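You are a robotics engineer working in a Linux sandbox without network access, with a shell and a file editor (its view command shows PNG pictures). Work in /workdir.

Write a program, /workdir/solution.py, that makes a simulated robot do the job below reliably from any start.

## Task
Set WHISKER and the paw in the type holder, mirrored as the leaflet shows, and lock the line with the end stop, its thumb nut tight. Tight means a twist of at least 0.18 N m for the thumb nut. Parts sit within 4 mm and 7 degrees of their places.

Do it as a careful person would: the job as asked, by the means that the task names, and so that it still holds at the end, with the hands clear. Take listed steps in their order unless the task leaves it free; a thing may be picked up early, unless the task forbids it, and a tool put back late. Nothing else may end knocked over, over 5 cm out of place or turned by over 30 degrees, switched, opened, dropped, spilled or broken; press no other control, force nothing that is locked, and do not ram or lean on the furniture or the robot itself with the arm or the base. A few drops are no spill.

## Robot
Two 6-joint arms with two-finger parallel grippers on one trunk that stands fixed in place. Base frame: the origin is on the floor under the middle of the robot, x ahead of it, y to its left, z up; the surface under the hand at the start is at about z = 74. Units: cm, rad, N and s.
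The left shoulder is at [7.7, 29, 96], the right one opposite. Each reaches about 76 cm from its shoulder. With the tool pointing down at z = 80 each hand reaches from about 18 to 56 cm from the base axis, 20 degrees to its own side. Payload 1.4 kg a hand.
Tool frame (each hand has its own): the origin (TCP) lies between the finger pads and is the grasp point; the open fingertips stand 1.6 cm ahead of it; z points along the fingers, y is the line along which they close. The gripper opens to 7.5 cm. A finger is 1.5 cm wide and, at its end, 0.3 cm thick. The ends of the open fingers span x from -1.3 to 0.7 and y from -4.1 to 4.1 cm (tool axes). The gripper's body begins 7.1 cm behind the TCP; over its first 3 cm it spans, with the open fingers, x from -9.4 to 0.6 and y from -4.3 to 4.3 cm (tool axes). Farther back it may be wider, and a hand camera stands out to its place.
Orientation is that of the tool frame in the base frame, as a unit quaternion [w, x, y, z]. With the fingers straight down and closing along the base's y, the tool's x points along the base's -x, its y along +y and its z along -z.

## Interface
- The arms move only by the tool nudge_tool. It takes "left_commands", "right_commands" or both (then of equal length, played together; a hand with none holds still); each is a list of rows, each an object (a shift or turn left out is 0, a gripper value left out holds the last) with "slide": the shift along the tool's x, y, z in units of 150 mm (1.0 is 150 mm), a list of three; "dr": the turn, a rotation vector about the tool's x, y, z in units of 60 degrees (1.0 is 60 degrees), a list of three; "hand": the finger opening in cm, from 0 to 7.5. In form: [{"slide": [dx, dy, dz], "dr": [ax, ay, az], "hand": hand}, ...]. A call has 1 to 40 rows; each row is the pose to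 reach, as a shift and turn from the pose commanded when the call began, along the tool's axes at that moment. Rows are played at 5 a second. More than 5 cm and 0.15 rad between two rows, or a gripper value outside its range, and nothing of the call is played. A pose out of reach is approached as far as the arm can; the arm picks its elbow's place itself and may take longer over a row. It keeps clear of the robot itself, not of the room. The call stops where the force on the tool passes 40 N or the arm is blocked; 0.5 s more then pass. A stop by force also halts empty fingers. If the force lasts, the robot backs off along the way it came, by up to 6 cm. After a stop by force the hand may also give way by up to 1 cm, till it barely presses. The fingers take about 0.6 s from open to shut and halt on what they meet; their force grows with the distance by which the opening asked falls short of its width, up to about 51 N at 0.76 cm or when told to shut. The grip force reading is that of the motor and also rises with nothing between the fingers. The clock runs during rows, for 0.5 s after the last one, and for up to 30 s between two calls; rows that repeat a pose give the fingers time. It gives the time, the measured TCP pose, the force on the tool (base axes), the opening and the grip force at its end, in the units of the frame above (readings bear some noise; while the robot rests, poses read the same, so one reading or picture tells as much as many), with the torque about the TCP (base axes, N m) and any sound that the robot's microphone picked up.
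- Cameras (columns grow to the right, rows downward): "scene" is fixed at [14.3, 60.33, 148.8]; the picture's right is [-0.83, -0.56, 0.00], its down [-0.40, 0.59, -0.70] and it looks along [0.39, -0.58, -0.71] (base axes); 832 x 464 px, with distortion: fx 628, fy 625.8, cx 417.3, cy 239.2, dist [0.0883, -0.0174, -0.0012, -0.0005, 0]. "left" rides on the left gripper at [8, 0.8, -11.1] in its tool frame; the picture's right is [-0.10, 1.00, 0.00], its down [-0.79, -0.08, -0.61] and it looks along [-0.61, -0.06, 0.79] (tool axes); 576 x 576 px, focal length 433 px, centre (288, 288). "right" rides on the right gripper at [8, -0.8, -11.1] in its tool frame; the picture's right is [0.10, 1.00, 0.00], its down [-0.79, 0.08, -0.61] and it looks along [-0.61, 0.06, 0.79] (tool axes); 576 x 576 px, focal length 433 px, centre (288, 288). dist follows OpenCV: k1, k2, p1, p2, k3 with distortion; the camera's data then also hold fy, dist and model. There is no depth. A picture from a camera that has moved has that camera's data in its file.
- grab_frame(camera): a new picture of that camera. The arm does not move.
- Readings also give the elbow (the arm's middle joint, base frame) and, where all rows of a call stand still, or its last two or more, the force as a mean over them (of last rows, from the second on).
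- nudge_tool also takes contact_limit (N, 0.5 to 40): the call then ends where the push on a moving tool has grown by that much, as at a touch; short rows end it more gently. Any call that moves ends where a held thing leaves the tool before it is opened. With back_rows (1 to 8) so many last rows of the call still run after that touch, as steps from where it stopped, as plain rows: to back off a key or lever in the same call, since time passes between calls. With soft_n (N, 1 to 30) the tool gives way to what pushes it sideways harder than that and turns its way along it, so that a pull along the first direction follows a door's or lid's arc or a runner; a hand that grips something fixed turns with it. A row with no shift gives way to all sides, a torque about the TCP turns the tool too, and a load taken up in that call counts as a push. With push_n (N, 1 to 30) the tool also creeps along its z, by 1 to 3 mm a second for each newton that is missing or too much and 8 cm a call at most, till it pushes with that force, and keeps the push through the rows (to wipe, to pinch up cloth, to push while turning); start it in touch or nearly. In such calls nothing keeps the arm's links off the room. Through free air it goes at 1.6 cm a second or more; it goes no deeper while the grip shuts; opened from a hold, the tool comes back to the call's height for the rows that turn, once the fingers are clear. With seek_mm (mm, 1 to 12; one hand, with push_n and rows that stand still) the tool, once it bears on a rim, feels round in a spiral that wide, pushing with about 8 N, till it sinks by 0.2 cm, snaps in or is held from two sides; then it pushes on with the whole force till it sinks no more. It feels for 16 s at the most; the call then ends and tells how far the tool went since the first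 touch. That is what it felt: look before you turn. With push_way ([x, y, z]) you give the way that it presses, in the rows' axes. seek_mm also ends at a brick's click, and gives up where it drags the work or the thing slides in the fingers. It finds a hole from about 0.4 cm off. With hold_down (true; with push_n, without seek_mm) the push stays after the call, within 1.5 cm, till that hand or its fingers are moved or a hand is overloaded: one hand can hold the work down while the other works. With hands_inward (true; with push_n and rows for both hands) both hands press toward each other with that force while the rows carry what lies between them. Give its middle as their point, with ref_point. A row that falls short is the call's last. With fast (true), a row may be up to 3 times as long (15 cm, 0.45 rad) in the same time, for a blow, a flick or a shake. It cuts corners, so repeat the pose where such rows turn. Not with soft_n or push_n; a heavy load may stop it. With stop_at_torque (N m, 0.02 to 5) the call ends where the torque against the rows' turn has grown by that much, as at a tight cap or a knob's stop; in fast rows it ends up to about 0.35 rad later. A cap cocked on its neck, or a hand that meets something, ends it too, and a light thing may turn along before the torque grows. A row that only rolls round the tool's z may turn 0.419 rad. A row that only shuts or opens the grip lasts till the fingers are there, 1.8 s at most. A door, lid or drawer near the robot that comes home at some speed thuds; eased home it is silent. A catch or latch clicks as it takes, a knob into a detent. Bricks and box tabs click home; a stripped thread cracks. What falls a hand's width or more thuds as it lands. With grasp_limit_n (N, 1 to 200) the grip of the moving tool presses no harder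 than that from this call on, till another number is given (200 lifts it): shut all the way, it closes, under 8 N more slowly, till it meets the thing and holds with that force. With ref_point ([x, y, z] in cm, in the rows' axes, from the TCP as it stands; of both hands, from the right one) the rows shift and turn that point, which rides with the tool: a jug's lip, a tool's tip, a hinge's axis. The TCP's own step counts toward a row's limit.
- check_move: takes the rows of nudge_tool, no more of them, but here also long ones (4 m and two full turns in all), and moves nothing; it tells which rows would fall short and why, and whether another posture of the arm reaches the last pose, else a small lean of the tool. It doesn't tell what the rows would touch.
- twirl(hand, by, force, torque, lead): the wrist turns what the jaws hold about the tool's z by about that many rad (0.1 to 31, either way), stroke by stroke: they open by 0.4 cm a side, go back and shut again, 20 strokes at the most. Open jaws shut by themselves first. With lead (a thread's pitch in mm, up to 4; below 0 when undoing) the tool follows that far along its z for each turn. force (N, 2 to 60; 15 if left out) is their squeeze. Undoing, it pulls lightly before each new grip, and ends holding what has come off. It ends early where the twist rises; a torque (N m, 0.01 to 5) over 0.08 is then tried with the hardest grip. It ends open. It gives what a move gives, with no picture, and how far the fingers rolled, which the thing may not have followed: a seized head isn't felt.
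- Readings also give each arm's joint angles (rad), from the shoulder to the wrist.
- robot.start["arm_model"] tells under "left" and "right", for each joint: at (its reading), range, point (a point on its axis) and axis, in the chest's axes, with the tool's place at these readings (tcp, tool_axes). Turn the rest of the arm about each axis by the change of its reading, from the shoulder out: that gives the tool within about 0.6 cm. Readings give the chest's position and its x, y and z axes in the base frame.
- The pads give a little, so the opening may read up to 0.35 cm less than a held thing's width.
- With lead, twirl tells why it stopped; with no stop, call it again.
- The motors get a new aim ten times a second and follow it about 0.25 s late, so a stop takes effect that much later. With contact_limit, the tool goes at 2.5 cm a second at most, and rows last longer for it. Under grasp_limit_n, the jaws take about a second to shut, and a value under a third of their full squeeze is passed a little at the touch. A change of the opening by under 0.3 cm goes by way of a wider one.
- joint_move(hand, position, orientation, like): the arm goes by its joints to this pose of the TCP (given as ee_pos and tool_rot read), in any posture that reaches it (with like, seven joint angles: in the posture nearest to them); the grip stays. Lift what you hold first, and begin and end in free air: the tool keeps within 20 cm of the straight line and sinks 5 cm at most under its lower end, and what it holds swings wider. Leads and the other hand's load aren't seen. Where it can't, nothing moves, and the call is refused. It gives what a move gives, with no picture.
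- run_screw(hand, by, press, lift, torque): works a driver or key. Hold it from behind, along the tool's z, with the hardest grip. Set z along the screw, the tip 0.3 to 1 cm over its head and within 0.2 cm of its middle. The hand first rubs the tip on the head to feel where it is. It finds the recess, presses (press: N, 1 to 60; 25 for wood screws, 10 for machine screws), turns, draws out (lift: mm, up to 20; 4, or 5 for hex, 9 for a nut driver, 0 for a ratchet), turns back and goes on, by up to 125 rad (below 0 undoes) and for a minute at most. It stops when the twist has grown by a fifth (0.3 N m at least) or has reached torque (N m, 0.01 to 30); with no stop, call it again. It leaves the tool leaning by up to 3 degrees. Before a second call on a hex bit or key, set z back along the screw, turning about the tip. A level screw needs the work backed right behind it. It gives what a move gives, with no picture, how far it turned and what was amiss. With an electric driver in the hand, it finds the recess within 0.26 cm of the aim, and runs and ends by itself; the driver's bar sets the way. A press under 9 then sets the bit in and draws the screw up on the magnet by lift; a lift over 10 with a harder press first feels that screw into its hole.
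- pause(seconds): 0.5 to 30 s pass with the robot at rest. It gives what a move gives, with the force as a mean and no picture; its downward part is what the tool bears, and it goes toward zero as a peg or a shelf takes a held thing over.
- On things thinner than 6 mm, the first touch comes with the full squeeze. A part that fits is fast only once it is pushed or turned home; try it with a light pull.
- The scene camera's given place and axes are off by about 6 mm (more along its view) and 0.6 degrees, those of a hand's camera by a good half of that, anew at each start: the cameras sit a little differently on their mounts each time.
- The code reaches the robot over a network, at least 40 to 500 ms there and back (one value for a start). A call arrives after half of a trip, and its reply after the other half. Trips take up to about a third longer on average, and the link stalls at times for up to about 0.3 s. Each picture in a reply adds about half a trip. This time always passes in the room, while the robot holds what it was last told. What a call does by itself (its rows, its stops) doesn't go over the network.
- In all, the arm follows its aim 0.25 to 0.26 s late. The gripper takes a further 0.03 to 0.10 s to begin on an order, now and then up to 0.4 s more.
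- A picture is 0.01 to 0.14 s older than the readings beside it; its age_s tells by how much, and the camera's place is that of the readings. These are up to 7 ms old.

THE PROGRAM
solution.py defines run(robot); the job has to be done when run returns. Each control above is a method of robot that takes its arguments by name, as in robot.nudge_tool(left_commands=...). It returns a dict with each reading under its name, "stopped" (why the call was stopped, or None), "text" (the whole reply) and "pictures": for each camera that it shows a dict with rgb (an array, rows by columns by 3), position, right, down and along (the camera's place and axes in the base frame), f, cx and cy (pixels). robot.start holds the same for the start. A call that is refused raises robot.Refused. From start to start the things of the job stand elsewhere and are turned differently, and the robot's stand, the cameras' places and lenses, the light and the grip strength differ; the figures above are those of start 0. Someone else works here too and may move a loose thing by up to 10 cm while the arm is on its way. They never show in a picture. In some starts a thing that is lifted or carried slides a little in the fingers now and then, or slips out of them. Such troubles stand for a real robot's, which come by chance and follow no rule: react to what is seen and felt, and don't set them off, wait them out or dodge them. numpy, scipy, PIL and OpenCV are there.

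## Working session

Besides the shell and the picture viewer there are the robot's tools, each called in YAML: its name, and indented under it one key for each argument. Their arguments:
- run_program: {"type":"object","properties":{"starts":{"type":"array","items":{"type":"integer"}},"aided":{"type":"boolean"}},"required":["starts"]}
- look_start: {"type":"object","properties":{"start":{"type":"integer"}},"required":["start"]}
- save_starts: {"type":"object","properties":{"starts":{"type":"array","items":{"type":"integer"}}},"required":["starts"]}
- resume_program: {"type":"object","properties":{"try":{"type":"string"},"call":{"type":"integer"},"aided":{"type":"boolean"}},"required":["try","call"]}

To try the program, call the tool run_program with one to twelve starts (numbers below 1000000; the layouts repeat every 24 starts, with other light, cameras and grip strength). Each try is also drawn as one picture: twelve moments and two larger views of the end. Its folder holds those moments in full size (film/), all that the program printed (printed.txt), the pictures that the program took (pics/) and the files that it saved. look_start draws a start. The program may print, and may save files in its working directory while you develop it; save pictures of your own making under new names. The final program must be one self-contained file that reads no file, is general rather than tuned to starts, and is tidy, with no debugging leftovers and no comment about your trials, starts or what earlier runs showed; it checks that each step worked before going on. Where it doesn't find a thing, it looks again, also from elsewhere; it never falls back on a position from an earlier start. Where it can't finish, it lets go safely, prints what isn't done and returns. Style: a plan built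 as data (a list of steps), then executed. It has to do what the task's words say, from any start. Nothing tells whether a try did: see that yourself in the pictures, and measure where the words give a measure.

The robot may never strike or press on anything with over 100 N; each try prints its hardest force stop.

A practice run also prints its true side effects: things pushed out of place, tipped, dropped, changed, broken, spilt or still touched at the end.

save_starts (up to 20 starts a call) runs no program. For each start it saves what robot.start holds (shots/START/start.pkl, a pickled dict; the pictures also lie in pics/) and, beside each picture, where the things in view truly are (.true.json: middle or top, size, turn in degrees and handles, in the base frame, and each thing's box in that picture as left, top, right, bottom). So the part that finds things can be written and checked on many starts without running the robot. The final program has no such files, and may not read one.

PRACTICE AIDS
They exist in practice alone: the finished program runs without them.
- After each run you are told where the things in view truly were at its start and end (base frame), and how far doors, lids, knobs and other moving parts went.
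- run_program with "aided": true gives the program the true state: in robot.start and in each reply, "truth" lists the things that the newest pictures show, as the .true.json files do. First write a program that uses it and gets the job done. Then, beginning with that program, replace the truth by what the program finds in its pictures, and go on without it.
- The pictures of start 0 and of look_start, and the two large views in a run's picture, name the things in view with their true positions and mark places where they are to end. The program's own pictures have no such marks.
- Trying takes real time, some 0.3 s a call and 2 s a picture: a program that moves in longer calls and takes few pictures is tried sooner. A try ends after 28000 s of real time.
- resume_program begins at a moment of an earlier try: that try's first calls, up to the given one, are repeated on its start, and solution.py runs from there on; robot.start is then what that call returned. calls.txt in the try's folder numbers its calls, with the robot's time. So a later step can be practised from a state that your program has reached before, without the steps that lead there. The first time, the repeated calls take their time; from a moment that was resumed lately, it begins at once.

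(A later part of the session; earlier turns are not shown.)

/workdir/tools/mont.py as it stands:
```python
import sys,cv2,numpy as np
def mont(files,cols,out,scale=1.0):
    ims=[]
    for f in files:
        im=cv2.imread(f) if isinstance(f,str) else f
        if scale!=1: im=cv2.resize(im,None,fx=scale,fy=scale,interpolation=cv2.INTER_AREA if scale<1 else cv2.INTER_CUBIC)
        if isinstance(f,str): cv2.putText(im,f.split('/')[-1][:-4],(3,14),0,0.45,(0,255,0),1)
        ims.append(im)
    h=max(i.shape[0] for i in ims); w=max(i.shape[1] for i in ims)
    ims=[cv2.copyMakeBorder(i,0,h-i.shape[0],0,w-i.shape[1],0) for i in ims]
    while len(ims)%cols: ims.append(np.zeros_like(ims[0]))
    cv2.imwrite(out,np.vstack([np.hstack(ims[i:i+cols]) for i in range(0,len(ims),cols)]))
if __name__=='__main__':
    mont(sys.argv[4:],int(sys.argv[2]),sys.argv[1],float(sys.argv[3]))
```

```bash
cd /workdir && ls runs/030_start22 | head; cat runs/030_start22/printed.txt | cut -c1-260 | head -150
```

```text
calls.txt
film
film.png
log.pkl
pics
printed.txt
snaps.pkl
solution.py
@0 look the bench over t=0
vote -1.07 mat [ 35.75  69.   -18.5   26.75] missing []
@27 set the W type t=57
@27 fetch W t=57
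course strain 13.3 -> 1.4 cost 11.3 [56.5+11.j  45.1+14.j  38.7+22.7j] yaw -87 -55 span 54 ['W', 'E']
route W 5.4 n 11 left tilt 0 skew 0 q -180 [42.87 20.47] [39.46 -2.64]
  near W 0.91 1.00 [-0.37 -0.14  0.14] -0.2 z 74.14
  near W 0.95 1.00 [-0.04 -0.14  0.14] 0.1 z 74.27
  down [-0.05 -0.06 -0.06] q2 1.63
   hold 0.89 0.65 [-0.09  0.04  0.1 ] 1.0
  put 0.6 [ 0.04 -0.05  0.52]
  near W 0.83 1.00 [ 0.1  -0.15 -0.08] -0.5 z 74.61
@46 fetch W t=116
course strain 13.3 -> 1.4 cost 9.1 [56.5+11.j  45.1+14.j  38.7+22.7j] yaw -87 -55 span 54 ['E']
route E 6.9 n 27 left tilt 0 skew 0 q -90 [44.52 14.25] [40.46  7.37]
  near E 0.88 1.00 [ 0.24 -0.06  0.27] -1.8 z 74.27
  near E 0.84 1.00 [-0.03  0.04 -0.04] -0.7 z 74.24
  down [-0.18  0.07 -0.06] q2 1.70
   hold 0.87 0.51 [ 0.06 -0.11  0.03] 1.6
  put 0.6 [ 0.16 -0.12  0.32]
  near E 0.84 1.00 [-0.12 -0.16 -0.04] -1.1 z 74.38
@65 fetch W t=158
course strain 13.3 -> 1.4 cost 6.9 [56.5+11.j  45.1+14.j  38.7+22.7j] yaw -87 -55 span 54 []
  tow tilt 25 opening 0.55 [-0.51  0.1   0.14]
  towed 0.55 [ 0.37 -0.72 -0.06]
  holder off plan [ 1.08 -1.7  -0.18]
@80 fetch W t=194
route W 0.3 n 0 left tilt 0 skew 0 q 0 [39.34 -2.56] True
  near W 0.94 1.00 [ 0.27  0.03 -0.22] 1.1 z 74.38
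  near W 0.96 1.00 [0.04 0.09 0.14] -0.1 z 74.52
  down [-0.19  0.13  0.03] q2 1.23
  down [-0.1  -0.47  0.03] q2 1.20
  down [-0.01  0.05 -0.01] q2 1.21
   hold 0.97 0.65 [-0.04 -0.05  0.1 ] 0.4
   hold 0.97 0.64 [ 0.06 -0.01 -0.06] 0.4 | holder 0.69 [0. 0. 0.] sd 0.10 | at [-0.57 -0.98  3.4 ] [-0.8  0.6 -2.5] | err [ 0.13 -0.06 -0.15]
   hold 0.97 0.64 [ 0.03 -0.   -0.05] 0.1 | holder 0.73 [ 0.01 -0.   -0.03] sd 0.08 | at [-1.29 -0.17  2.58] [-0.2  0.2 -0.2] | err [ 0.03 -0.08 -0.07]
   hold 0.97 0.64 [ 0.04 -0.   -0.05] 0.1 | holder 0.73 [-0.01 -0.07  0.01] sd 0.06 | at [-1.12  0.02  2.85] [-0.   0.2  0.2] | err [ 0.03 -0.03 -0.2 ]
   hold 0.94 0.64 [ 0.01 -0.01 -0.02] 0.1 | holder 0.72 [ 0.11  0.02 -0.02] sd 0.06 | at [-0.82  0.21  2.  ] [-0.   0.   0.1] | err [ 0.11 -0.07 -0.15]
   hold 0.96 0.64 [ 0.02 -0.   -0.05] 0.3 | holder 0.71 [-0.    0.04 -0.01] sd 0.05 | at [-1.1  -0.04  1.54] [-0.1  0.3 -0.1] | err [ 0.14 -0.13 -0.11]
   hold 0.98 0.60 [-0.05 -0.01  0.05] 0.3 | holder 0.70 [ 0.04 -0.14  0.01] sd 0.05 | at [-1.26 -0.08  0.1 ] [0.3 0.  0.1] | err [ 0.15 -0.03 -0.25]
   hold 0.96 0.64 [-0.02 -0.01  0.01] 0.3 | holder 0.65 [0.12 0.01 0.02] sd 0.06 | at [ 0.16 -0.07  0.07] [0.3 0.3 0.1] | err [ 0.14 -0.04 -0.08]
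  SET W 0.88 0.71 [ 0.02 -0.03 -0.05] [-0.92  0.24 -0.27] | err [-0.04 -0.09  0.  ]
@111 set the H type t=257
@111 fetch H t=257
route H 5.9 n 41 right tilt 15 skew 0 q 90 [ 53.98 -16.23] [38.41 -1.05]
  near H 0.93 1.00 [ 0.27 -0.19 -0.07] -0.3 z 73.93
  near H 0.15 1.00 [-0.02 -0.37 -0.05] 2.3 z 73.88
set the H type: the H isn't where it was
SETBACK
@116 set the H type t=271
@124 fetch H t=287
route H 5.3 n 17 right tilt 0 skew 0 q 90 [ 46.97 -13.51] [38.02 -4.42]
  near H 0.91 1.00 [ 0.04  0.1  -0.04] -1.0 z 73.96
  near H 0.95 1.00 [-0.07 -0.13  0.05] -0.4 z 74.01
  down [-0.19 -0.11 -0.33] q2 1.24
  down [ 0.13 -0.17  0.17] q2 1.23
   hold 0.91 0.52 [-0.01  0.03 -0.15] 1.0
  put 0.6 [0.03 0.02 0.09]
  near H 0.89 1.00 [ 0.07  0.08 -0.04] 0.1 z 74.13
@145 fetch H t=335
route H 0.9 n 0 left tilt 0 skew 0 q 0 [37.98 -4.5 ] True
  near H 0.91 1.00 [ 0.03 -0.41 -0.14] 0.5 z 74.00
  near H 0.88 1.00 [ 0.13 -0.1   0.12] 0.4 z 74.11
  down [-0.21  0.29  0.19] q2 0.98
  down [ 0.25 -0.26  0.42] q2 0.93
  down [-0.29  0.24 -0.18] q2 0.98
   hold 0.88 0.56 [ 0.32 -0.04  0.32] 1.3
   hold 0.82 0.56 [ 0.06 -0.02 -0.09] 0.3 | holder 0.66 [0. 0. 0.] sd 0.11 | at [ 1.24 -0.4   3.28] [-0.7  2.7  2. ] | err [ 1.77 -0.16 -0.17]
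   hold 0.88 0.56 [ 0.05 -0.01 -0.06] 0.1 | holder 0.68 [ 0.09 -0.11 -0.05] sd 0.07 | at [-0.99 -0.04  2.75] [-0.3  0.6  0.2] | err [ 2.15 -0.09 -0.2 ]
   hold 0.87 0.56 [ 0.03 -0.01 -0.04] 0.1 | holder 0.65 [ 0.    0.07 -0.05] sd 0.06 | at [-1.14 -0.16  1.56] [-0.3  0.3  0.1] | err [ 1.95 -0.08 -0.19]
   hold 0.86 0.56 [ 0.03 -0.   -0.03] 0.1 | holder 0.66 [-0.03  0.03 -0.01] sd 0.05 | at [-1.03 -0.06  1.79] [-0.2  0.2  0.1] | err [ 2.01 -0.07 -0.16]
   hold 0.85 0.56 [-0.05 -0.    0.05] 0.3 | holder 0.65 [ 0.2   0.03 -0.01] sd 0.06 | at [-1.21 -0.02  0.39] [ 0.1  0.  -0.1] | err [ 1.84 -0.03 -0.16]
   hold 0.89 0.55 [ 0.05 -0.01 -0.04] 0.3 | holder 0.67 [ 0.09 -0.05 -0.01] sd 0.07 | at [0.84 0.53 0.7 ] [ 0.3 -0.6  0.5] | err [ 1.9  -0.01 -0.25]
   hold 0.89 0.55 [ 0.05 -0.01 -0.05] 0.3 | holder 0.58 [ 0.13 -0.05 -0.03] sd 0.07 | at [0.82 0.52 0.67] [ 1.1 -0.8  0.3] | err [ 1.79  0.01 -0.18]
   hold 0.86 0.55 [ 0.04 -0.01 -0.05] 0.3 | holder 0.59 [ 0.06 -0.05 -0.05] sd 0.07 | at [0.85 0.51 0.63] [ 1.8 -0.8  0.2] | err [ 1.82  0.01 -0.22]
set the H type: the H sticks on its way down
SETBACK
@175 set the H type t=402
  put 0.6 [ 0.28 -0.19 -0.08]
  near H 0.87 1.00 [-0.1  -0.02 -0.05] -0.3 z 73.93
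@187 fetch H t=427
route H 0.2 n 0 left tilt 0 skew 0 q 0 [49.67 17.37] True
  near H 0.87 1.00 [-0.05 -0.1  -0.12] -0.7 z 73.82
  near H 0.95 1.00 [0.16 0.08 0.02] 1.1 z 73.84
  down [ 0.21  0.03 -0.16] q2 1.15
  down [-0.25 -0.02 -0.19] q2 1.16
  down [-0.11 -0.16  0.37] q2 1.14
   hold 0.94 0.65 [-0.31 -0.05 -0.63] 1.4
   hold 0.93 0.72 [ 0.01 -0.01 -0.04] 0.7 | holder 0.65 [0. 0. 0.] sd 0.08 | at [-2.12 -0.12  3.59] [-1.   2.   2.5] | err [-0.1  -0.22 -0.16]
   hold 0.91 0.72 [ 0.04 -0.01 -0.1 ] 0.7 | holder 0.71 [-0.02 -0.03 -0.02] sd 0.05 | at [-1.52 -0.34  2.63] [-0.5  0.8 -0. ] | err [ 0.13 -0.05 -0.22]
   hold 0.96 0.72 [ 0.03 -0.01 -0.05] 0.2 | holder 0.72 [-0.2   0.09 -0.04] sd 0.05 | at [-0.84 -0.07  3.28] [-0.  -0.1 -0.3] | err [ 0.06  0.01 -0.17]
   hold 0.94 0.72 [-0.06  0.01  0.05] 0.7 | holder 0.72 [ 0.14 -0.07  0.03] sd 0.04 | at [-1.5  -0.32  0.99] [-0.7  1.3  0.1] | err [ 0.1  -0.12 -0.16]
   hold 0.91 0.72 [ 0.03  0.   -0.04] 0.1 | holder 0.68 [-0.07 -0.02  0.  ] sd 0.04 | at [-0.89  0.06  1.74] [-0.1 -0.   0. ] | err [ 0.01 -0.09 -0.21]
   hold 0.93 0.71 [-0.04 -0.    0.03] 0.4 | holder 0.71 [-0.01  0.04  0.01] sd 0.04 | at [-1.02 -0.09  0.22] [-0.  -0.1 -0.3] | err [ 0.05 -0.09 -0.13]
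   hold 0.94 0.71 [-0.08 -0.    0.12] 0.1 | holder 0.71 [ 0.14 -0.04 -0.01] sd 0.04 | at [ 0.   -0.    0.23] [-0.4  0.6  0.1] | err [ 0.09 -0.01 -0.12]
  SET H 0.90 0.71 [-0.23 -0.02 -0.05] [-0.33  0.1  -0.08] | err [-0.01  0.02  0.  ]
@218 set the I type t=487
@218 fetch I t=487
route I 7.9 n 0 left tilt 30 skew 0 q 0 [ 48.79 -10.95] True
  near I 0.83 1.00 [ 0.49 -0.36  0.18] -2.5 z 74.18
  near I 0.89 1.00 [0.07 0.09 0.25] 0.3 z 74.43
  down [ 0.13 -0.35  0.71] q2 0.86
  down [-0.66  0.26 -0.47] q2 0.92
  down [-0.49  0.04 -0.14] q2 0.93
   hold 0.92 0.73 [-0.48 -0.09 -0.52] 1.9
   hold 0.74 0.72 [-0.21  0.02  0.16] 0.9 | holder 0.56 [0. 0. 0.] sd 0.08 | at [-1.15 -0.9   3.1 ] [-1.9  2.1  1.2] | err [-0.17 -0.18 -0.15]
   hold 0.88 0.73 [-0.05  0.   -0.02] 1.5 | holder 0.66 [ 0.05 -0.1  -0.09] sd 0.06 | at [-1.94 -0.36  2.46] [-0.1  0.9  0.1] | err [ 0.09  0.01 -0.09]
   hold 0.92 0.73 [ 0.04 -0.01 -0.04] 0.5 | holder 0.68 [ 0.01 -0.07 -0.01] sd 0.06 | at [-1.62 -0.14  3.  ] [-0.3  0.6  0.2] | err [ 0.11  0.04 -0.05]
   hold 0.83 0.74 [ 0.01 -0.   -0.01] 0.3 | holder 0.54 [0.01 0.03 0.02] sd 0.05 | at [-1.53  0.06  2.89] [-0.3  0.4 -0.2] | err [ 0.12  0.05 -0.06]
   hold 0.90 0.74 [ 0.07 -0.01 -0.04] 0.6 | holder 0.61 [-0.   -0.03  0.05] sd 0.05 | at [-1.53 -0.05  1.37] [-0.2  0.1 -0. ] | err [ 0.15  0.03 -0.18]
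   hold 0.90 0.73 [-0.03  0.    0.02] 0.2 | holder 0.58 [0.03 0.01 0.02] sd 0.05 | at [-1.26 -0.21  1.47] [-0.4  0.4  0.2] | err [ 0.15 -0.   -0.08]
   hold 0.88 0.73 [-0.03  0.   -0.01] 0.9 | holder 0.62 [ 0.09 -0.07 -0.02] sd 0.05 | at [-1.06 -0.09  1.59] [0.1 0.1 0. ] | err [ 0.22  0.06 -0.16]
   hold 0.89 0.71 [-0.08  0.01  0.06] 0.3 | holder 0.62 [-0.04  0.09 -0.  ] sd 0.06 | at [-1.05 -0.06  0.35] [ 0.2  0.1 -0.3] | err [ 0.1   0.05 -0.1 ]
   hold 0.88 0.74 [-0.02  0.01  0.01] 0.2 | holder 0.59 [ 0.09 -0.06 -0.04] sd 0.07 | at [-0.13 -0.02  0.41] [-0.6  1.2  1. ] | err [ 0.22  0.   -0.14]
   hold 0.86 0.74 [-0.04  0.01  0.01] 0.3 | holder 0.58 [ 0.05 -0.03 -0.05] sd 0.07 | at [-0.13  0.02  0.4 ] [-0.8  1.   1.1] | err [ 0.22  0.04 -0.15]
   hold 0.89 0.74 [-0.04  0.01  0.01] 0.2 | holder 0.57 [ 0.04 -0.03 -0.05] sd 0.07 | at [-0.1   0.    0.37] [-0.4 -0.   1. ] | err [ 0.34 -0.02 -0.08]
set the I type: the I sticks on its way down
SETBACK
@251 set the I type t=556
  put 0.6 [ 0.17 -0.29  0.03]
  near I 0.81 1.00 [-0.13 -0.09  0.02] -0.2 z 74.11
@263 fetch I t=582
route I 6.9 n 0 left tilt 30 skew 0 q 0 [50.26 15.03] True
  near I 0.79 1.00 [ 0.06 -0.15 -0.2 ] -0.7 z 73.91
  near I 0.86 1.00 [ 0.05 -0.02  0.07] 0.6 z 73.98
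  down [0.16 0.05 0.13] q2 1.84
  down [-0.17  0.06 -0.3 ] q2 1.85
  down [0.22 0.01 0.22] q2 1.84
   hold 0.68 0.67 [-0.42 -0.05 -0.01] 1.4
   hold 0.67 0.66 [-0.09 -0.    0.07] 0.8 | holder 0.62 [0. 0. 0.] sd 0.07 | at [-0.18  0.48  4.01] [0.8 0.5 2.3] | err [-0.22  0.13  0.06]
   hold 0.67 0.67 [-0.22  0.04  0.11] 0.2 | holder 0.64 [-0.19 -0.04 -0.1 ] sd 0.06 | at [-1.6  0.   3.3] [ 0.2 -0.1  0.2] | err [-0.18 -0.02  0.05]
   hold 0.67 0.67 [-0.16  0.03  0.09] 0.4 | holder 0.59 [-0.1  -0.02 -0.01] sd 0.06 | at [-1.34  0.01  2.78] [0.1 0.4 0.2] | err [-0.14 -0.02  0.13]
   hold 0.89 0.67 [ 0.06 -0.03 -0.07] 0.4 | holder 0.62 [-0.1  -0.05  0.02] sd 0.05 | at [-1.03  0.18  1.72] [ 0.4  0.2 -0.1] | err [-0.01  0.01  0.07]
   hold 0.85 0.67 [ 0.07 -0.01 -0.06] 1.7 | holder 0.58 [-0.05 -0.04  0.06] sd 0.05 | at [-1.11  0.02  1.77] [-0.2  0.5  0.1] | err [-0.04 -0.06  0.02]
   hold 0.75 0.65 [-0.18 -0.01  0.17] 2.1 | holder 0.59 [-0.13  0.05 -0.03] sd 0.07 | at [-1.1  -0.01  0.65] [ 0.4 -0.6 -0.1] | err [0.01 0.   0.  ]
   hold 0.85 0.65 [ 0.12  0.01 -0.08] 0.2 | holder 0.62 [ 0.13 -0.09  0.  ] sd 0.07 | at [-0.56 -0.03  0.06] [-0.6  2.1  0.8] | err [0.01 0.   0.01]
  SET I 0.72 0.63 [-0.74 -0.04  0.02] [-1.02 -0.59  0.43] | err [-0.08 -0.05  0.07]
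  near I 0.77 1.00 [ 0.04  0.12 -0.13] -0.2 z 75.19
  down [-0.05  0.14  0.2 ] q2 1.95
  down [-0.13  0.12  0.09] q2 1.96
   hold 0.85 0.67 [ 0.05 -0.03 -0.08] 0.3 | holder 0.56 [0. 0. 0.] sd 0.09 | at [-0.84 -0.02  0.  ] [ 1.6 -0.4  0.4] | err [-0.17 -0.02 -0.05]
   hold 0.81 0.61 [ 0.02 -0.02 -0.01] 0.3 | holder 0.59 [-0.06 -0.15  0.  ] sd 0.07 | at [-0.2  -0.01  0.02] [-1.   2.6  1.1] | err [ 0.02 -0.03 -0.03]
  SET I 0.74 0.63 [-0.45 -0.04  0.03] [-0.94 -0.94  0.31] | err [-0.11 -0.01  0.08]
  near I 0.84 1.00 [ 0.18  0.06 -0.13] 1.4 z 75.10
  down [ 0.13 -0.15  0.2 ] q2 1.93
  down [ 0.17 -0.26  0.18] q2 1.93
  down [ 0.26 -0.1   0.19] q2 1.93
   hold 0.82 0.69 [-0.32 -0.06 -0.1 ] 0.8 | holder 0.57 [0. 0. 0.] sd 0.09 | at [ 0.06  0.02 -0.14] [ 0.5 -0.2  1.5] | err [ 0.41  0.04 -0.09]
   hold 0.91 0.44 [ 0.12 -0.01 -0.06] 0.2 | holder 0.60 [ 0.24 -0.08 -0.01] sd 0.07 | at [ 0.03 -0.05 -0.13] [-1.2  3.   1.3] | err [ 0.38 -0.03 -0.18]
  SET I 0.75 0.67 [-0.14  0.   -0.13] [ 0.35 -0.35 -0.15] | err [ 0.2   0.02 -0.08]
```

```bash
cd /workdir && cat tools/rerun.py tools/show.py tools/replay.py tools/t_spot.py tools/t_hold.py | head -170
```

```text
# replays a run with its own solution.py; records every fit -> /tmp/fits_<run>.pkl
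import sys; sys.path.insert(0,'/workdir/tools')
from replay import *
import types,io,contextlib
R=Replay(sys.argv[1]); m=types.ModuleType('sol'); sys.modules['sol']=m; g=m.__dict__
os.chdir('/tmp'); exec(compile(open(R.dir+'/solution.py').read(),'solution.py','exec'),g)
names={}; mp=g['make_parts']
def make():
    P=mp(); names.update({id(p.shape):n for n,p in P.items()}); return P
g['make_parts']=make; names[id(g['HOLDER'])]='holder'
rec=[]; fit0=g['View'].fit; look0=g['Arm'].look
def look(s):
    v=look0(s); v.call=R.i; return v
def fit(s,shape,pose,*a,**k):
    f=fit0(s,shape,pose,*a,**k); C=np.linalg.inv(s.pose)
    rec.append(dict(call=getattr(s,'call',None),name=names.get(id(shape),'holder' if len(shape.planes)>4 else '?'),cam=s.pose.copy(),guess=C@pose,seen=C@f.pose,support=f.support,shown=f.shown,cov=f.cov,eye=s.arm.eye,opening=s.arm.opening,hand=s.arm.hand)); return f
g['View'].fit=fit; g['Arm'].look=look
with contextlib.redirect_stdout(io.StringIO()) as out:
    try: g['run'](R)
    except Diverged as e: print('diverged',e)
print(out.getvalue()[-300:],R.i,len(R.log))
pickle.dump(rec,open('/tmp/fits_'+os.path.basename(R.dir)+'.pkl','wb'))
# show.py run call[,call..] [crop x0,y0,x1,y1] [k]
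import sys; sys.path.insert(0,'/workdir/tools')
from replay import *
from mont import mont
g=load_all(); P=g['make_parts'](); S={n:p.shape for n,p in P.items()}; S['holder']=g['HOLDER']
R=Replay(sys.argv[1]); f='/tmp/fits_'+os.path.basename(R.dir)+'.pkl'; rec=pickle.load(open(f,'rb')) if os.path.exists(f) else []
x0,y0,x1,y1=map(int,sys.argv[3].split(',')) if len(sys.argv)>3 else (0,0,576,576); k=int(sys.argv[4]) if len(sys.argv)>4 else 1
ims=[]
for c in map(int,sys.argv[2].split(',')):
    while c not in R.files: c+=1
    pic=list(R.reply(c)['pictures'].values())[0]; v=g['View'](pic,np.eye(4))
    last={r['name']:r for r in rec if r['call']==c and r['name'] in S}
    im=draw(v,[(S[n],r['seen'],(0,255,0) if n=='holder' else (255,0,255)) for n,r in last.items()],k)[y0*k:y1*k,x0*k:x1*k].copy()
    cv2.putText(im,str(c)+' '+' '.join('%s %.2f'%(n,r['support']) for n,r in last.items()),(3,14),0,0.45,(0,255,255),1); ims.append(im)
mont(ims,min(len(ims),max(1,2000//ims[0].shape[1])),'/workdir/view/a.png')
from dev import *
import os
class Diverged(BaseException): pass
class Replay:
    class Refused(Exception): pass
    def __init__(s,run):
        s.dir=run if os.path.isdir(run) else sorted(glob.glob(f'/workdir/runs/*{run}'))[-1]
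        s.log=pickle.load(open(s.dir+'/log.pkl','rb')); s.i=0
        F=sorted((f for f in glob.glob(s.dir+'/pics/*.png') if not os.path.basename(f).startswith('000')),key=lambda f:int(os.path.basename(f).split('_')[0]))
        s.files=dict(zip([i for i,l in enumerate(s.log) if l[0]=='grab_frame'],F)); s.start=s.reply(0)
    def reply(s,i):
        r=dict(s.log[i][2])
        if r.get('pictures'):
            r['pictures']={c:dict(p,rgb=cv2.imread(s.files[i] if i else f'{s.dir}/pics/000_{c}.png')[:,:,::-1].copy()) for c,p in r['pictures'].items()}
        return r
    def truth(s,i=None):
        T={}
        for _,_,r in s.log[:(s.i if i is None else i)+1]:
            for t in r.get('truth') or []: T[short(t['name'])]=t
        return T
    def __getattr__(s,name):
        def f(**kw):
            s.i+=1
            if s.i>=len(s.log) or s.log[s.i][0]!=name: raise Diverged(f'call {s.i} {name}')
            r=s.reply(s.i)
            if 'refused' in r: raise s.Refused(r['refused'])
            return r
        return f
def short(n):
    if n.startswith('brass') and n.endswith(' type'): n=n.split()[1]; return n if n=='paw' else n.upper()
    return n
def load_all(extra=()):
    g={'__name__':'sol'}
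    import types; m=types.ModuleType('sol'); sys.modules['sol']=m; g=m.__dict__
    for f in sorted(glob.glob('/workdir/src/[a-y]_*.py'))+list(extra): exec(compile(open(f).read(),f,'exec'),g)
    return g
def draw(v,items,k=1):
    im=np.clip(v.rgb[:,:,::-1]*(0.7+0.3*v.free[:,:,None]),0,255).astype(np.uint8); im=cv2.resize(im,None,fx=k,fy=k,interpolation=cv2.INTER_CUBIC)
    for shape,pose,*col in items:
        C=np.linalg.inv(pose)@v.pose; i=shape.seen_from(C[:3,3]); P=shape.points[i]@pose[:3,:3].T+pose[:3,3]
        for u,w in (v.pixels(P)+0.5)*k-0.5:
            if 0<=u<im.shape[1]-1 and 0<=w<im.shape[0]-1: im[int(round(w)):int(round(w))+2,int(round(u)):int(round(u))+2]=col[0] if col else (0,255,0)
    return im
# refit the holder from the recorded first guess with the landmark (types in it)
import sys; sys.path.insert(0,'/workdir/tools')
from replay import *
g=load_all(); globals().update({k:v for k,v in g.items() if not k.startswith('__')})
P=make_parts(); names=list(P); rng=np.random.default_rng(1); sd=float(sys.argv[1])
for run in sys.argv[2:]:
    R=Replay(run); rec=pickle.load(open('/tmp/fits_'+os.path.basename(R.dir)+'.pkl','rb')); E={}; t0=time.time(); k=0
    for c in sorted({r['call'] for r in rec if r['call']}):
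        last={r['name']:r for r in rec if r['call']==c}; parts=[n for n in last if n in P]
        if 'holder' in last and len(parts)==1 and last['holder']['opening']<3:
            n=parts[0]; r=last['holder']; T=R.truth(c); h,t=T['type holder'],T[n]
            p=carry(inverse(flat(*h['centre'][:2],h['yaw']*DEG)),t['centre'])-[0,0,t['size'][2]/2]
            v=View(list(R.reply(c)['pictures'].values())[0],r['eye'].copy())
            for bulk in FINGER_BULK:
                for f in both_fingers(bulk,r['opening']): v.cover(f,3)
            v.cover(box((-9.4,0.7),(-8,8),(-9,-6.1)),8); v.pose=r['cam']; X=r['cam']@last[n]['seen']; S=HOLDER
            for m in names[:names.index(n)]: S=S.joined(P[m].shape,P[m].place)
            G=r['cam']@r['seen']@from_vector(rng.normal(0,1,6)*[sd*2,sd,sd,0.01,0.01,0.02])
            f=fit_holder(v,G,S,[(P[n].shape,X)]); e=(inverse(f.pose)@X)[:3,3]-p; k+=1
            E.setdefault(n,[]).append(np.r_[e,f.support])
            if np.abs(e).max()>0.3: print('  bad',c,n,e,'%.2f'%f.support)
    print(run,'%.2fs'%((time.time()-t0)/k)); [print('  ',n,np.mean(e,0),np.std(e,0)) for n,e in E.items()]
import sys; sys.path.insert(0,'/workdir/tools')
from replay import *
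g=load_all(); globals().update({k:v for k,v in g.items() if not k.startswith('__')})
R=Replay(sys.argv[1]); rec=pickle.load(open('/tmp/fits_'+os.path.basename(R.dir)+'.pkl','rb')); P=make_parts(); names=list(P)
def model(c,cz,types=0,w=3.4,l=9.7):
    plate=np.vstack([box((-l,l),(-w,w),(0,PLATE-cz)),box((c-l,l-c),(c-w,w-c),(PLATE,))]) if c else box((-9.67,9.67),(-3.4,3.4),(0,PLATE))
    S=Shape([plate,RAIL,RAIL*[1,-1,1],box((CLOSED_END,9.7),(-0.95,0.95),(PLATE,2.16)),np.vstack([ring(r,z,STUD_X,12) for r,z in ((0.3,PLATE),(0.3,3.93),(0.23,STUD_TOP))])],spacing=0.25)
    return S
def join(S,parts):
    S=copy.copy(S)
    for p in parts:
        if p.glyph is None: continue
        i=np.flatnonzero(p.shape.points[:,2]>2.2)[::2]
        for a in('points','tangents','n1','n2','sharp'):
            x=getattr(p.shape,a)[i]; setattr(S,a,np.concatenate([getattr(S,a),carry(p.place,x) if a=='points' else x]))
    return S
cases=[]
for c in sorted({r['call'] for r in rec if r['call']}):
    last={r['name']:r for r in rec if r['call']==c}; parts=[n for n in last if n in P]
    if 'holder' in last and len(parts)==1 and last['holder']['opening']<3:
        n=parts[0]; r=last['holder']; T=R.truth(c); h,t=T['type holder'],T[n]
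        p=carry(inverse(flat(*h['centre'][:2],h['yaw']*DEG)),t['centre'])-[0,0,t['size'][2]/2]
        v=View(list(R.reply(c)['pictures'].values())[0],r['eye'].copy())
        for bulk in FINGER_BULK:
            for f in both_fingers(bulk,r['opening']): v.cover(f,3)
        v.cover(box((-9.4,0.7),(-8,8),(-9,-6.1)),8); v.pose=r['cam']
        if p[2]-P[n].place[2,3]>0.5 or n!='end stop': cases.append((c,n,v,r['cam']@r['seen'],r['cam']@last[n]['seen'],p))
def test(label,S,types,lean=0.01):
    E={}
    for c,n,v,H,X,p in cases:
        done=[P[m] for m in names[:names.index(n)]]; H=levelled(H,H[2,3]) if lean<0.02 else H
        f=v.fit(join(S,done) if types else S,H,[0.15,0.15,0.15,lean,lean,0.015],[(P[n].shape,X)]+[(q.shape,H@q.place) for q in done],reach=10)
        E.setdefault(n,[]).append(np.r_[(inverse(f.pose)@X)[:3,3]-p,to_vector(inverse(levelled(f.pose))@f.pose)[3:5]/DEG,f.support])
    A=np.vstack(list(E.values())); print(label,'rms',np.sqrt((A**2).mean(0)),'z',{n:round(float(np.mean(e,0)[2]),2) for n,e in E.items()})
if __name__=='__main__':
    for types in (0,1):
        for c,cz in((0,0),(0.1,0.1),(0.14,0.1),(0.18,0.14)): test((c,cz,types),model(c,cz),types)
```

```bash
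cd /workdir && cat runs/030_start22/printed.txt | cut -c1-220 | sed -n 151,260p
```

```text
@320 set the S type t=699
@320 fetch S t=699
route S 16.8 n 126 left tilt 42 skew 0 q 90 [64.27  1.41] [52.61 10.4 ]
  near S 0.72 1.00 [-0.6  -0.91  0.3 ] 0.6 z 74.30
  near S 0.91 1.00 [0.18 0.17 0.12] -0.7 z 74.42
  down [ 0.41 -0.05 -0.55] q2 0.73
  down [-1.1   0.17 -0.23] q2 0.87
  down [ 0.12  0.46 -0.55] q2 0.79
   hold 0.55 0.57 [-0.07  0.01  0.61] 5.8
  put 0.6 [0.36 0.02 0.13]
  near S 0.20 1.00 [-0.15 -0.39 -0.02] -0.1 z 74.19
set the S type: the S isn't where it was
SETBACK
@341 set the S type t=748
@347 fetch S t=758
route S 1.9 n 0 left tilt 15 skew 0 q 0 [53.13 10.29] True
  near S 0.90 1.00 [ 0.64  0.27 -0.13] -1.2 z 73.87
  near S 0.91 1.00 [ 0.12 -0.21  0.18] 0.9 z 74.04
  down [0.07 0.12 0.25] q2 1.06
  down [ 0.22 -0.12  0.11] q2 1.03
  down [0.58 0.05 0.5 ] q2 1.02
   hold 0.90 0.75 [-0.35 -0.05 -0.53] 1.1
   hold 0.88 0.74 [-0.04 -0.01  0.  ] 1.0 | holder 0.56 [0. 0. 0.] sd 0.11 | at [-2.12  0.02  4.02] [-1.   3.4  2.1] | err [-1.26 -0.19 -0.13]
   hold 0.88 0.73 [-0.1   0.01  0.09] 0.1 | holder 0.60 [-0.11 -0.   -0.05] sd 0.07 | at [-1.33 -0.18  2.88] [-0.2  0.4  0. ] | err [-0.98 -0.05 -0.17]
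   hold 0.90 0.74 [-0.01  0.   -0.01] 0.5 | holder 0.56 [-0.08  0.06 -0.02] sd 0.06 | at [-0.88  0.12  2.12] [ 0.1 -0.   0. ] | err [-1.01 -0.09 -0.13]
   hold 0.90 0.74 [-0.01 -0.   -0.01] 0.4 | holder 0.57 [-0.13 -0.1  -0.01] sd 0.05 | at [-0.8   0.19  2.15] [ 0.2 -0.3  0. ] | err [-0.93 -0.03 -0.1 ]
   hold 0.89 0.73 [ 0.01  0.   -0.02] 0.4 | holder 0.59 [-0.08  0.02 -0.02] sd 0.05 | at [-0.8   0.14  2.13] [ 0.5 -0.7 -0.1] | err [-0.89  0.02 -0.12]
   hold 0.93 0.73 [ 0.01  0.   -0.02] 0.3 | holder 0.58 [0.14 0.08 0.02] sd 0.05 | at [-0.91  0.16  2.07] [ 0.8 -0.6  0.1] | err [-1.    0.04 -0.18]
   hold 0.88 0.74 [-0.   -0.01 -0.01] 0.7 | holder 0.54 [ 0.1   0.03 -0.09] sd 0.07 | at [-0.88  0.2   2.02] [ 0.5 -0.5  0.2] | err [-1.1   0.03 -0.23]
   hold 0.88 0.74 [ 0.02 -0.   -0.03] 0.6 | holder 0.54 [ 0.08 -0.02 -0.06] sd 0.07 | at [-0.88  0.26  2.05] [ 1.2 -1.6  0. ] | err [-1.14 -0.01 -0.2 ]
   hold 0.87 0.74 [ 0.01 -0.   -0.02] 0.6 | holder 0.56 [ 0.08 -0.13 -0.01] sd 0.06 | at [-0.77  0.28  2.04] [ 1.5 -2.4  0. ] | err [-1.03  0.02 -0.21]
   hold 0.87 0.74 [ 0.01 -0.   -0.02] 0.6 | holder 0.56 [ 0.01 -0.03 -0.03] sd 0.07 | at [-0.72  0.28  2.05] [ 1.9 -2.8 -0.1] | err [-0.98  0.02 -0.2 ]
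   hold 0.87 0.73 [-0.05 -0.01  0.04] 0.4 | holder 0.54 [-0.14  0.15  0.05] sd 0.05 | at [-0.84  0.22  2.16] [ 0.7 -0.7 -0.3] | err [-1.06  0.05 -0.09]
   hold 0.91 0.73 [-0.04 -0.01  0.03] 0.4 | holder 0.55 [ 0.07 -0.13  0.06] sd 0.05 | at [-0.75  0.19  2.13] [ 0.7 -0.7 -0.1] | err [-0.98  0.01 -0.12]
   hold 0.89 0.73 [-0.03 -0.01  0.02] 0.3 | holder 0.54 [-0.08  0.16  0.02] sd 0.04 | at [-0.77  0.18  2.13] [ 0.5 -0.4  0.1] | err [-1.09  0.05 -0.12]
   hold 0.85 0.74 [-0.02 -0.01  0.01] 0.3 | holder 0.52 [ 0.01 -0.03  0.01] sd 0.05 | at [-0.94  0.18  2.1 ] [ 0.5 -1.  -0.3] | err [-1.08 -0.03 -0.15]
   hold 0.88 0.74 [-0.   -0.01 -0.01] 0.8 | holder 0.51 [ 0.08 -0.06 -0.05] sd 0.06 | at [-0.69  0.32  2.01] [ 0.3 -0.8  0.5] | err [-1.09  0.01 -0.24]
   hold 0.89 0.74 [-0.   -0.   -0.02] 0.7 | holder 0.56 [-0.32 -0.03 -0.03] sd 0.07 | at [-0.4   0.29  2.1 ] [ 1.2 -1.9 -0.1] | err [-0.8  -0.02 -0.15]
   hold 0.88 0.75 [ 0.03 -0.   -0.04] 0.7 | holder 0.60 [-0.15  0.06 -0.02] sd 0.07 | at [-0.39  0.27  2.1 ] [ 2.  -2.9 -0.2] | err [-0.74  0.05 -0.15]
   hold 0.85 0.73 [-0.03 -0.01  0.02] 0.5 | holder 0.60 [ 0.05 -0.09  0.01] sd 0.07 | at [-0.43  0.25  2.12] [ 2.2 -3.1 -0.3] | err [-0.69 -0.02 -0.13]
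   hold 0.85 0.73 [-0.06 -0.01  0.04] 0.5 | holder 0.57 [-0.05  0.08  0.06] sd 0.06 | at [-1.09  0.23  2.1 ] [ 0.6 -0.3  0.1] | err [-0.78  0.04 -0.15]
   hold 0.89 0.73 [-0.08  0.    0.05] 0.6 | holder 0.54 [0.03 0.05 0.06] sd 0.05 | at [-1.9  -0.57  1.38] [-0.4  1.1  0. ] | err [-0.85 -0.1  -0.17]
   hold 0.84 0.74 [-0.01 -0.01 -0.02] 1.1 | holder 0.56 [ 0.03 -0.05 -0.02] sd 0.05 | at [-1.34 -0.2   1.39] [-0.2  0.8 -0. ] | err [-0.77 -0.07 -0.16]
   hold 0.87 0.73 [-0.02  0.    0.01] 0.5 | holder 0.53 [-0.01 -0.01  0.03] sd 0.05 | at [-1.54 -0.36  1.34] [-0.4  0.8 -0. ] | err [-0.8  -0.08 -0.11]
   hold 0.90 0.73 [-0.03  0.    0.03] 0.1 | holder 0.55 [-0.09 -0.08 -0.06] sd 0.06 | at [-1.09  0.01  0.99] [0.3 0.2 0. ] | err [-0.74 -0.09 -0.16]
   hold 0.88 0.74 [-0.01  0.01  0.01] 0.1 | holder 0.56 [0.01 0.02 0.05] sd 0.06 | at [-1.12  0.12  0.94] [ 0.2 -0.3  0.3] | err [-0.77  0.02 -0.21]
   hold 0.82 0.74 [-0.1   0.03  0.1 ] 0.5 | holder 0.54 [ 0.12 -0.06 -0.01] sd 0.06 | at [-0.99  0.08  0.97] [ 0.6 -0.2  0.2] | err [-0.76 -0.07 -0.18]
   hold 0.86 0.74 [-0.08  0.03  0.08] 0.5 | holder 0.54 [0.06 0.13 0.01] sd 0.06 | at [-1.18  0.11  0.94] [ 0.5 -0.5  0.2] | err [-0.95 -0.04 -0.21]
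   hold 0.88 0.74 [-0.1   0.03  0.09] 0.4 | holder 0.56 [ 0.23 -0.12 -0.01] sd 0.06 | at [-1.21  0.08  0.95] [ 0.7 -0.5 -0.3] | err [-0.98 -0.08 -0.2 ]
set the S type: the S doesn't go in
SETBACK
@416 set the S type t=902
  put 0.6 [ 0.16  0.03 -0.04]
  near S 0.89 1.00 [-0.04  0.09  0.07] 0.2 z 74.09
@428 fetch S t=927
route S 1.9 n 0 left tilt 15 skew 0 q 0 [50.83 16.42] True
  near S 0.87 1.00 [ 0.05 -0.05 -0.04] -0.2 z 74.05
  near S 0.87 1.00 [ 0.01  0.09 -0.02] -0.2 z 74.03
  down [-0.08  0.23 -0.09] q2 1.44
  down [-0.17 -0.08 -0.02] q2 1.43
  down [-0.14  0.01 -0.16] q2 1.44
   hold 0.91 0.63 [ 0.22 -0.06  0.07] 0.9
   hold 0.88 0.63 [ 0.06 -0.02 -0.08] 1.1 | holder 0.58 [0. 0. 0.] sd 0.13 | at [-2.1   0.22  3.87] [-0.8  3.   3.3] | err [-0.93 -0.02 -0.18]
   hold 0.86 0.63 [ 0.04 -0.01 -0.05] 0.9 | holder 0.58 [-0.05  0.06 -0.05] sd 0.09 | at [-1.2  -0.03  2.74] [ 0.   0.5 -0. ] | err [-0.9   0.01 -0.21]
   hold 0.85 0.63 [ 0.   -0.01 -0.02] 0.7 | holder 0.57 [ 0.04  0.08 -0.06] sd 0.07 | at [-1.29 -0.12  1.73] [ 0.3  0.2 -0.3] | err [-0.98 -0.09 -0.12]
   hold 0.82 0.64 [-0.05 -0.   -0.  ] 1.2 | holder 0.52 [ 0.35 -0.14  0.01] sd 0.07 | at [-1.24  0.2   0.87] [0.1 0.7 0.2] | err [-1.15 -0.   -0.28]
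   hold 0.88 0.64 [-0.08 -0.    0.05] 0.6 | holder 0.56 [0.13 0.01 0.02] sd 0.06 | at [-1.2   0.14  0.89] [0.7 0.7 0.3] | err [-1.2  -0.02 -0.26]
   hold 0.87 0.64 [-0.05 -0.02  0.01] 1.0 | holder 0.54 [ 0.16 -0.07 -0.06] sd 0.06 | at [-1.03 -0.09  0.92] [ 1.   0.4 -0. ] | err [-1.26 -0.04 -0.23]
   hold 0.86 0.64 [-0.16 -0.    0.07] 1.6 | holder 0.53 [0.03 0.08 0.  ] sd 0.06 | at [-1.1  -0.07  0.92] [0.8 0.5 0.1] | err [-1.47 -0.07 -0.23]
   hold 0.86 0.64 [-0.42  0.02  0.22] 2.9 | holder 0.55 [ 0.35  0.04 -0.02] sd 0.06 | at [-1.34 -0.05  0.95] [0.8 1.1 0. ] | err [-1.8 -0.  -0.2]
   hold 0.85 0.63 [ 0.15 -0.   -0.06] 1.1 | holder 0.54 [ 0.01  0.06 -0.06] sd 0.06 | at [-1.05 -0.11  1.79] [-0.1  0.2 -0.1] | err [-1.73 -0.08 -0.06]
   hold 0.86 0.63 [ 0.14 -0.01 -0.08] 0.8 | holder 0.51 [ 0.15 -0.11 -0.  ] sd 0.06 | at [-1.14  0.14  0.97] [-0.3 -0.3  0.6] | err [-1.72 -0.09 -0.18]
   hold 0.86 0.63 [ 0.08 -0.   -0.04] 0.7 | holder 0.52 [ 0.06 -0.03  0.01] sd 0.06 | at [-1.04  0.15  0.99] [ 0.1 -0.4  0.4] | err [-1.71 -0.04 -0.16]
   hold 0.89 0.63 [ 0.04 -0.   -0.01] 0.8 | holder 0.52 [-0.04 -0.01  0.  ] sd 0.06 | at [-1.01  0.12  0.98] [ 0.6 -1.1 -0. ] | err [-1.68 -0.07 -0.17]
   hold 0.84 0.63 [ 0.1   0.   -0.08] 0.2 | holder 0.55 [ 0.09  0.03 -0.01] sd 0.06 | at [-1.13 -0.1   0.94] [ 1.  -0.9 -0.2] | err [-1.81 -0.07 -0.21]
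   hold 0.88 0.63 [ 0.09  0.   -0.08] 0.1 | holder 0.52 [ 0.04  0.04 -0.03] sd 0.06 | at [-1.17 -0.03  0.94] [ 1.1 -0.7  0. ] | err [-1.85  0.01 -0.21]
   hold 0.89 0.63 [ 0.06 -0.   -0.03] 0.3 | holder 0.52 [-0.01 -0.05  0.06] sd 0.06 | at [-1.12  0.24  1.82] [-0.1  0.2  0.2] | err [-1.83 -0.04 -0.13]
   hold 0.86 0.63 [ 0.03 -0.01 -0.02] 0.3 | holder 0.50 [-0.02  0.08  0.07] sd 0.06 | at [-1.    0.24  1.52] [-0.2  0.1 -0.2] | err [-1.8  -0.   -0.23]
   hold 0.86 0.63 [ 0.05 -0.01 -0.04] 0.0 | holder 0.58 [ 0.05  0.07 -0.05] sd 0.06 | at [-1.39 -0.19  1.69] [-0.1  0.1  0.1] | err [-1.89 -0.02 -0.26]
   hold 0.84 0.63 [ 0.02 -0.   -0.01] 0.1 | holder 0.56 [-0.03 -0.11 -0.03] sd 0.05 | at [-1.08 -0.04  1.63] [ 0.2 -0.1 -0.2] | err [-1.8  -0.1  -0.12]
   hold 0.85 0.63 [0.01 0.   0.  ] 0.3 | holder 0.49 [-0.12  0.04  0.01] sd 0.06 | at [-0.98  0.03  0.95] [ 0.2 -0.7  0.3] | err [-1.83 -0.08 -0.2 ]
   hold 0.83 0.62 [ 0.05 -0.01 -0.04] 0.1 | holder 0.50 [-0.12  0.09  0.04] sd 0.06 | at [-0.88  0.16  0.94] [-0.1 -0.4  0.2] | err [-1.78 -0.04 -0.21]
   hold 0.86 0.63 [0.01 0.   0.  ] 0.2 | holder 0.53 [ 0.06 -0.07 -0.04] sd 0.06 | at [-1.22  0.03  0.95] [ 1.1 -1.3 -0.3] | err [-1.72 -0.02 -0.2 ]
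   hold 0.87 0.63 [ 0.01  0.   -0.  ] 0.2 | holder 0.55 [ 0.09 -0.07 -0.02] sd 0.06 | at [-1.27  0.03  0.95] [ 0.8 -0.9  0. ] | err [-1.76 -0.02 -0.2 ]
   hold 0.86 0.63 [ 0.03 -0.01 -0.03] 0.1 | holder 0.52 [ 0.05 -0.05  0.01] sd 0.06 | at [-1.16 -0.06  0.94] [ 0.8 -0.7  0.3] | err [-1.75 -0.07 -0.21]
set the S type: the S doesn't go in
SETBACK
@489 set the S type t=1050
  put 0.6 [ 0.   -0.05 -0.16]
  near S 0.86 1.00 [-0.16 -0.08 -0.01] -0.8 z 73.84
@501 fetch S t=1074
route S 1.9 n 0 left tilt 15 skew 0 q 0 [48.29 19.61] True
  near S 0.90 1.00 [-0.11  0.03 -0.01] 1.0 z 73.83
  near S 0.93 1.00 [ 0.12 -0.01  0.08] 0.3 z 73.91
  down [-0.36  0.12  0.04] q2 1.69
  down [-0.04 -0.07  0.14] q2 1.67
   hold 0.87 0.66 [ 0.18 -0.05 -0.17] 0.6
   hold 0.84 0.66 [ 0.09 -0.02 -0.14] 1.8 | holder 0.62 [0. 0. 0.] sd 0.06 | at [0.04 0.34 3.42] [-0.6  3.5  3.6] | err [ 0.31  0.05 -0.23]
   hold 0.90 0.66 [-0.   -0.01  0.  ] 0.3 | holder 0.68 [-0.1   0.15 -0.14] sd 0.09 | at [-1.34 -0.48  3.05] [ 0.2 -0.1 -0.4] | err [ 0.24 -0.04 -0.1 ]
   hold 0.78 0.66 [-0.06 -0.   -0.02] 2.0 | holder 0.63 [ 0.04 -0.02  0.02] sd 0.07 | at [-1.44  0.02  2.98] [ 0.2  0.6 -0.1] | err [ 0.26 -0.02 -0.07]
   hold 0.88 0.66 [ 0.02 -0.   -0.01] 0.4 | holder 0.64 [ 0.07 -0.04 -0.01] sd 0.06 | at [-1.18 -0.05  1.67] [0.3 0.2 0.1] | err [ 0.2  -0.06 -0.08]
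   hold 0.85 0.66 [ 0.01 -0.   -0.03] 0.7 | holder 0.57 [ 0.15 -0.06 -0.03] sd 0.06 | at [-1.23 -0.01  0.53] [-0.1  0.3 -0.2] | err [ 0.16 -0.02 -0.12]
   hold 0.88 0.53 [ 0.04 -0.02 -0.07] 1.2 | holder 0.58 [ 0.04 -0.11  0.01] sd 0.06 | at [-1.   -0.05 -0.05] [-0.9  3.6  0.7] | err [ 0.16 -0.07 -0.1 ]
  SET S 0.30 0.65 [-0.53 -0.04  0.1 ] [-0.88  0.32 -0.1 ] | err [ 0.72 -0.1   0.15]
set the S type: the S doesn't stand in its place
SETBACK
@528 set the S type t=1128
@534 fetch S t=1136
set the S type: no arm can bring the S to its place
SETBACK
```

```bash
cd /workdir && (time python3 tools/rerun.py 030_start22) 2>&1 | tail -5 & cd /workdir && (time python3 tools/rerun.py 030_start18) 2>&1 | tail -5; wait
```

```text
 864 865

real	1m52.867s
user	1m54.367s
sys	0m1.251s
 557 558

real	2m4.998s
user	2m3.750s
sys	0m0.485s
```

```bash
cd /workdir && python3 tools/show.py 030_start22 104,110,158,166,210,240,290,360,440,520,527,531
```

```text
(no output)
```

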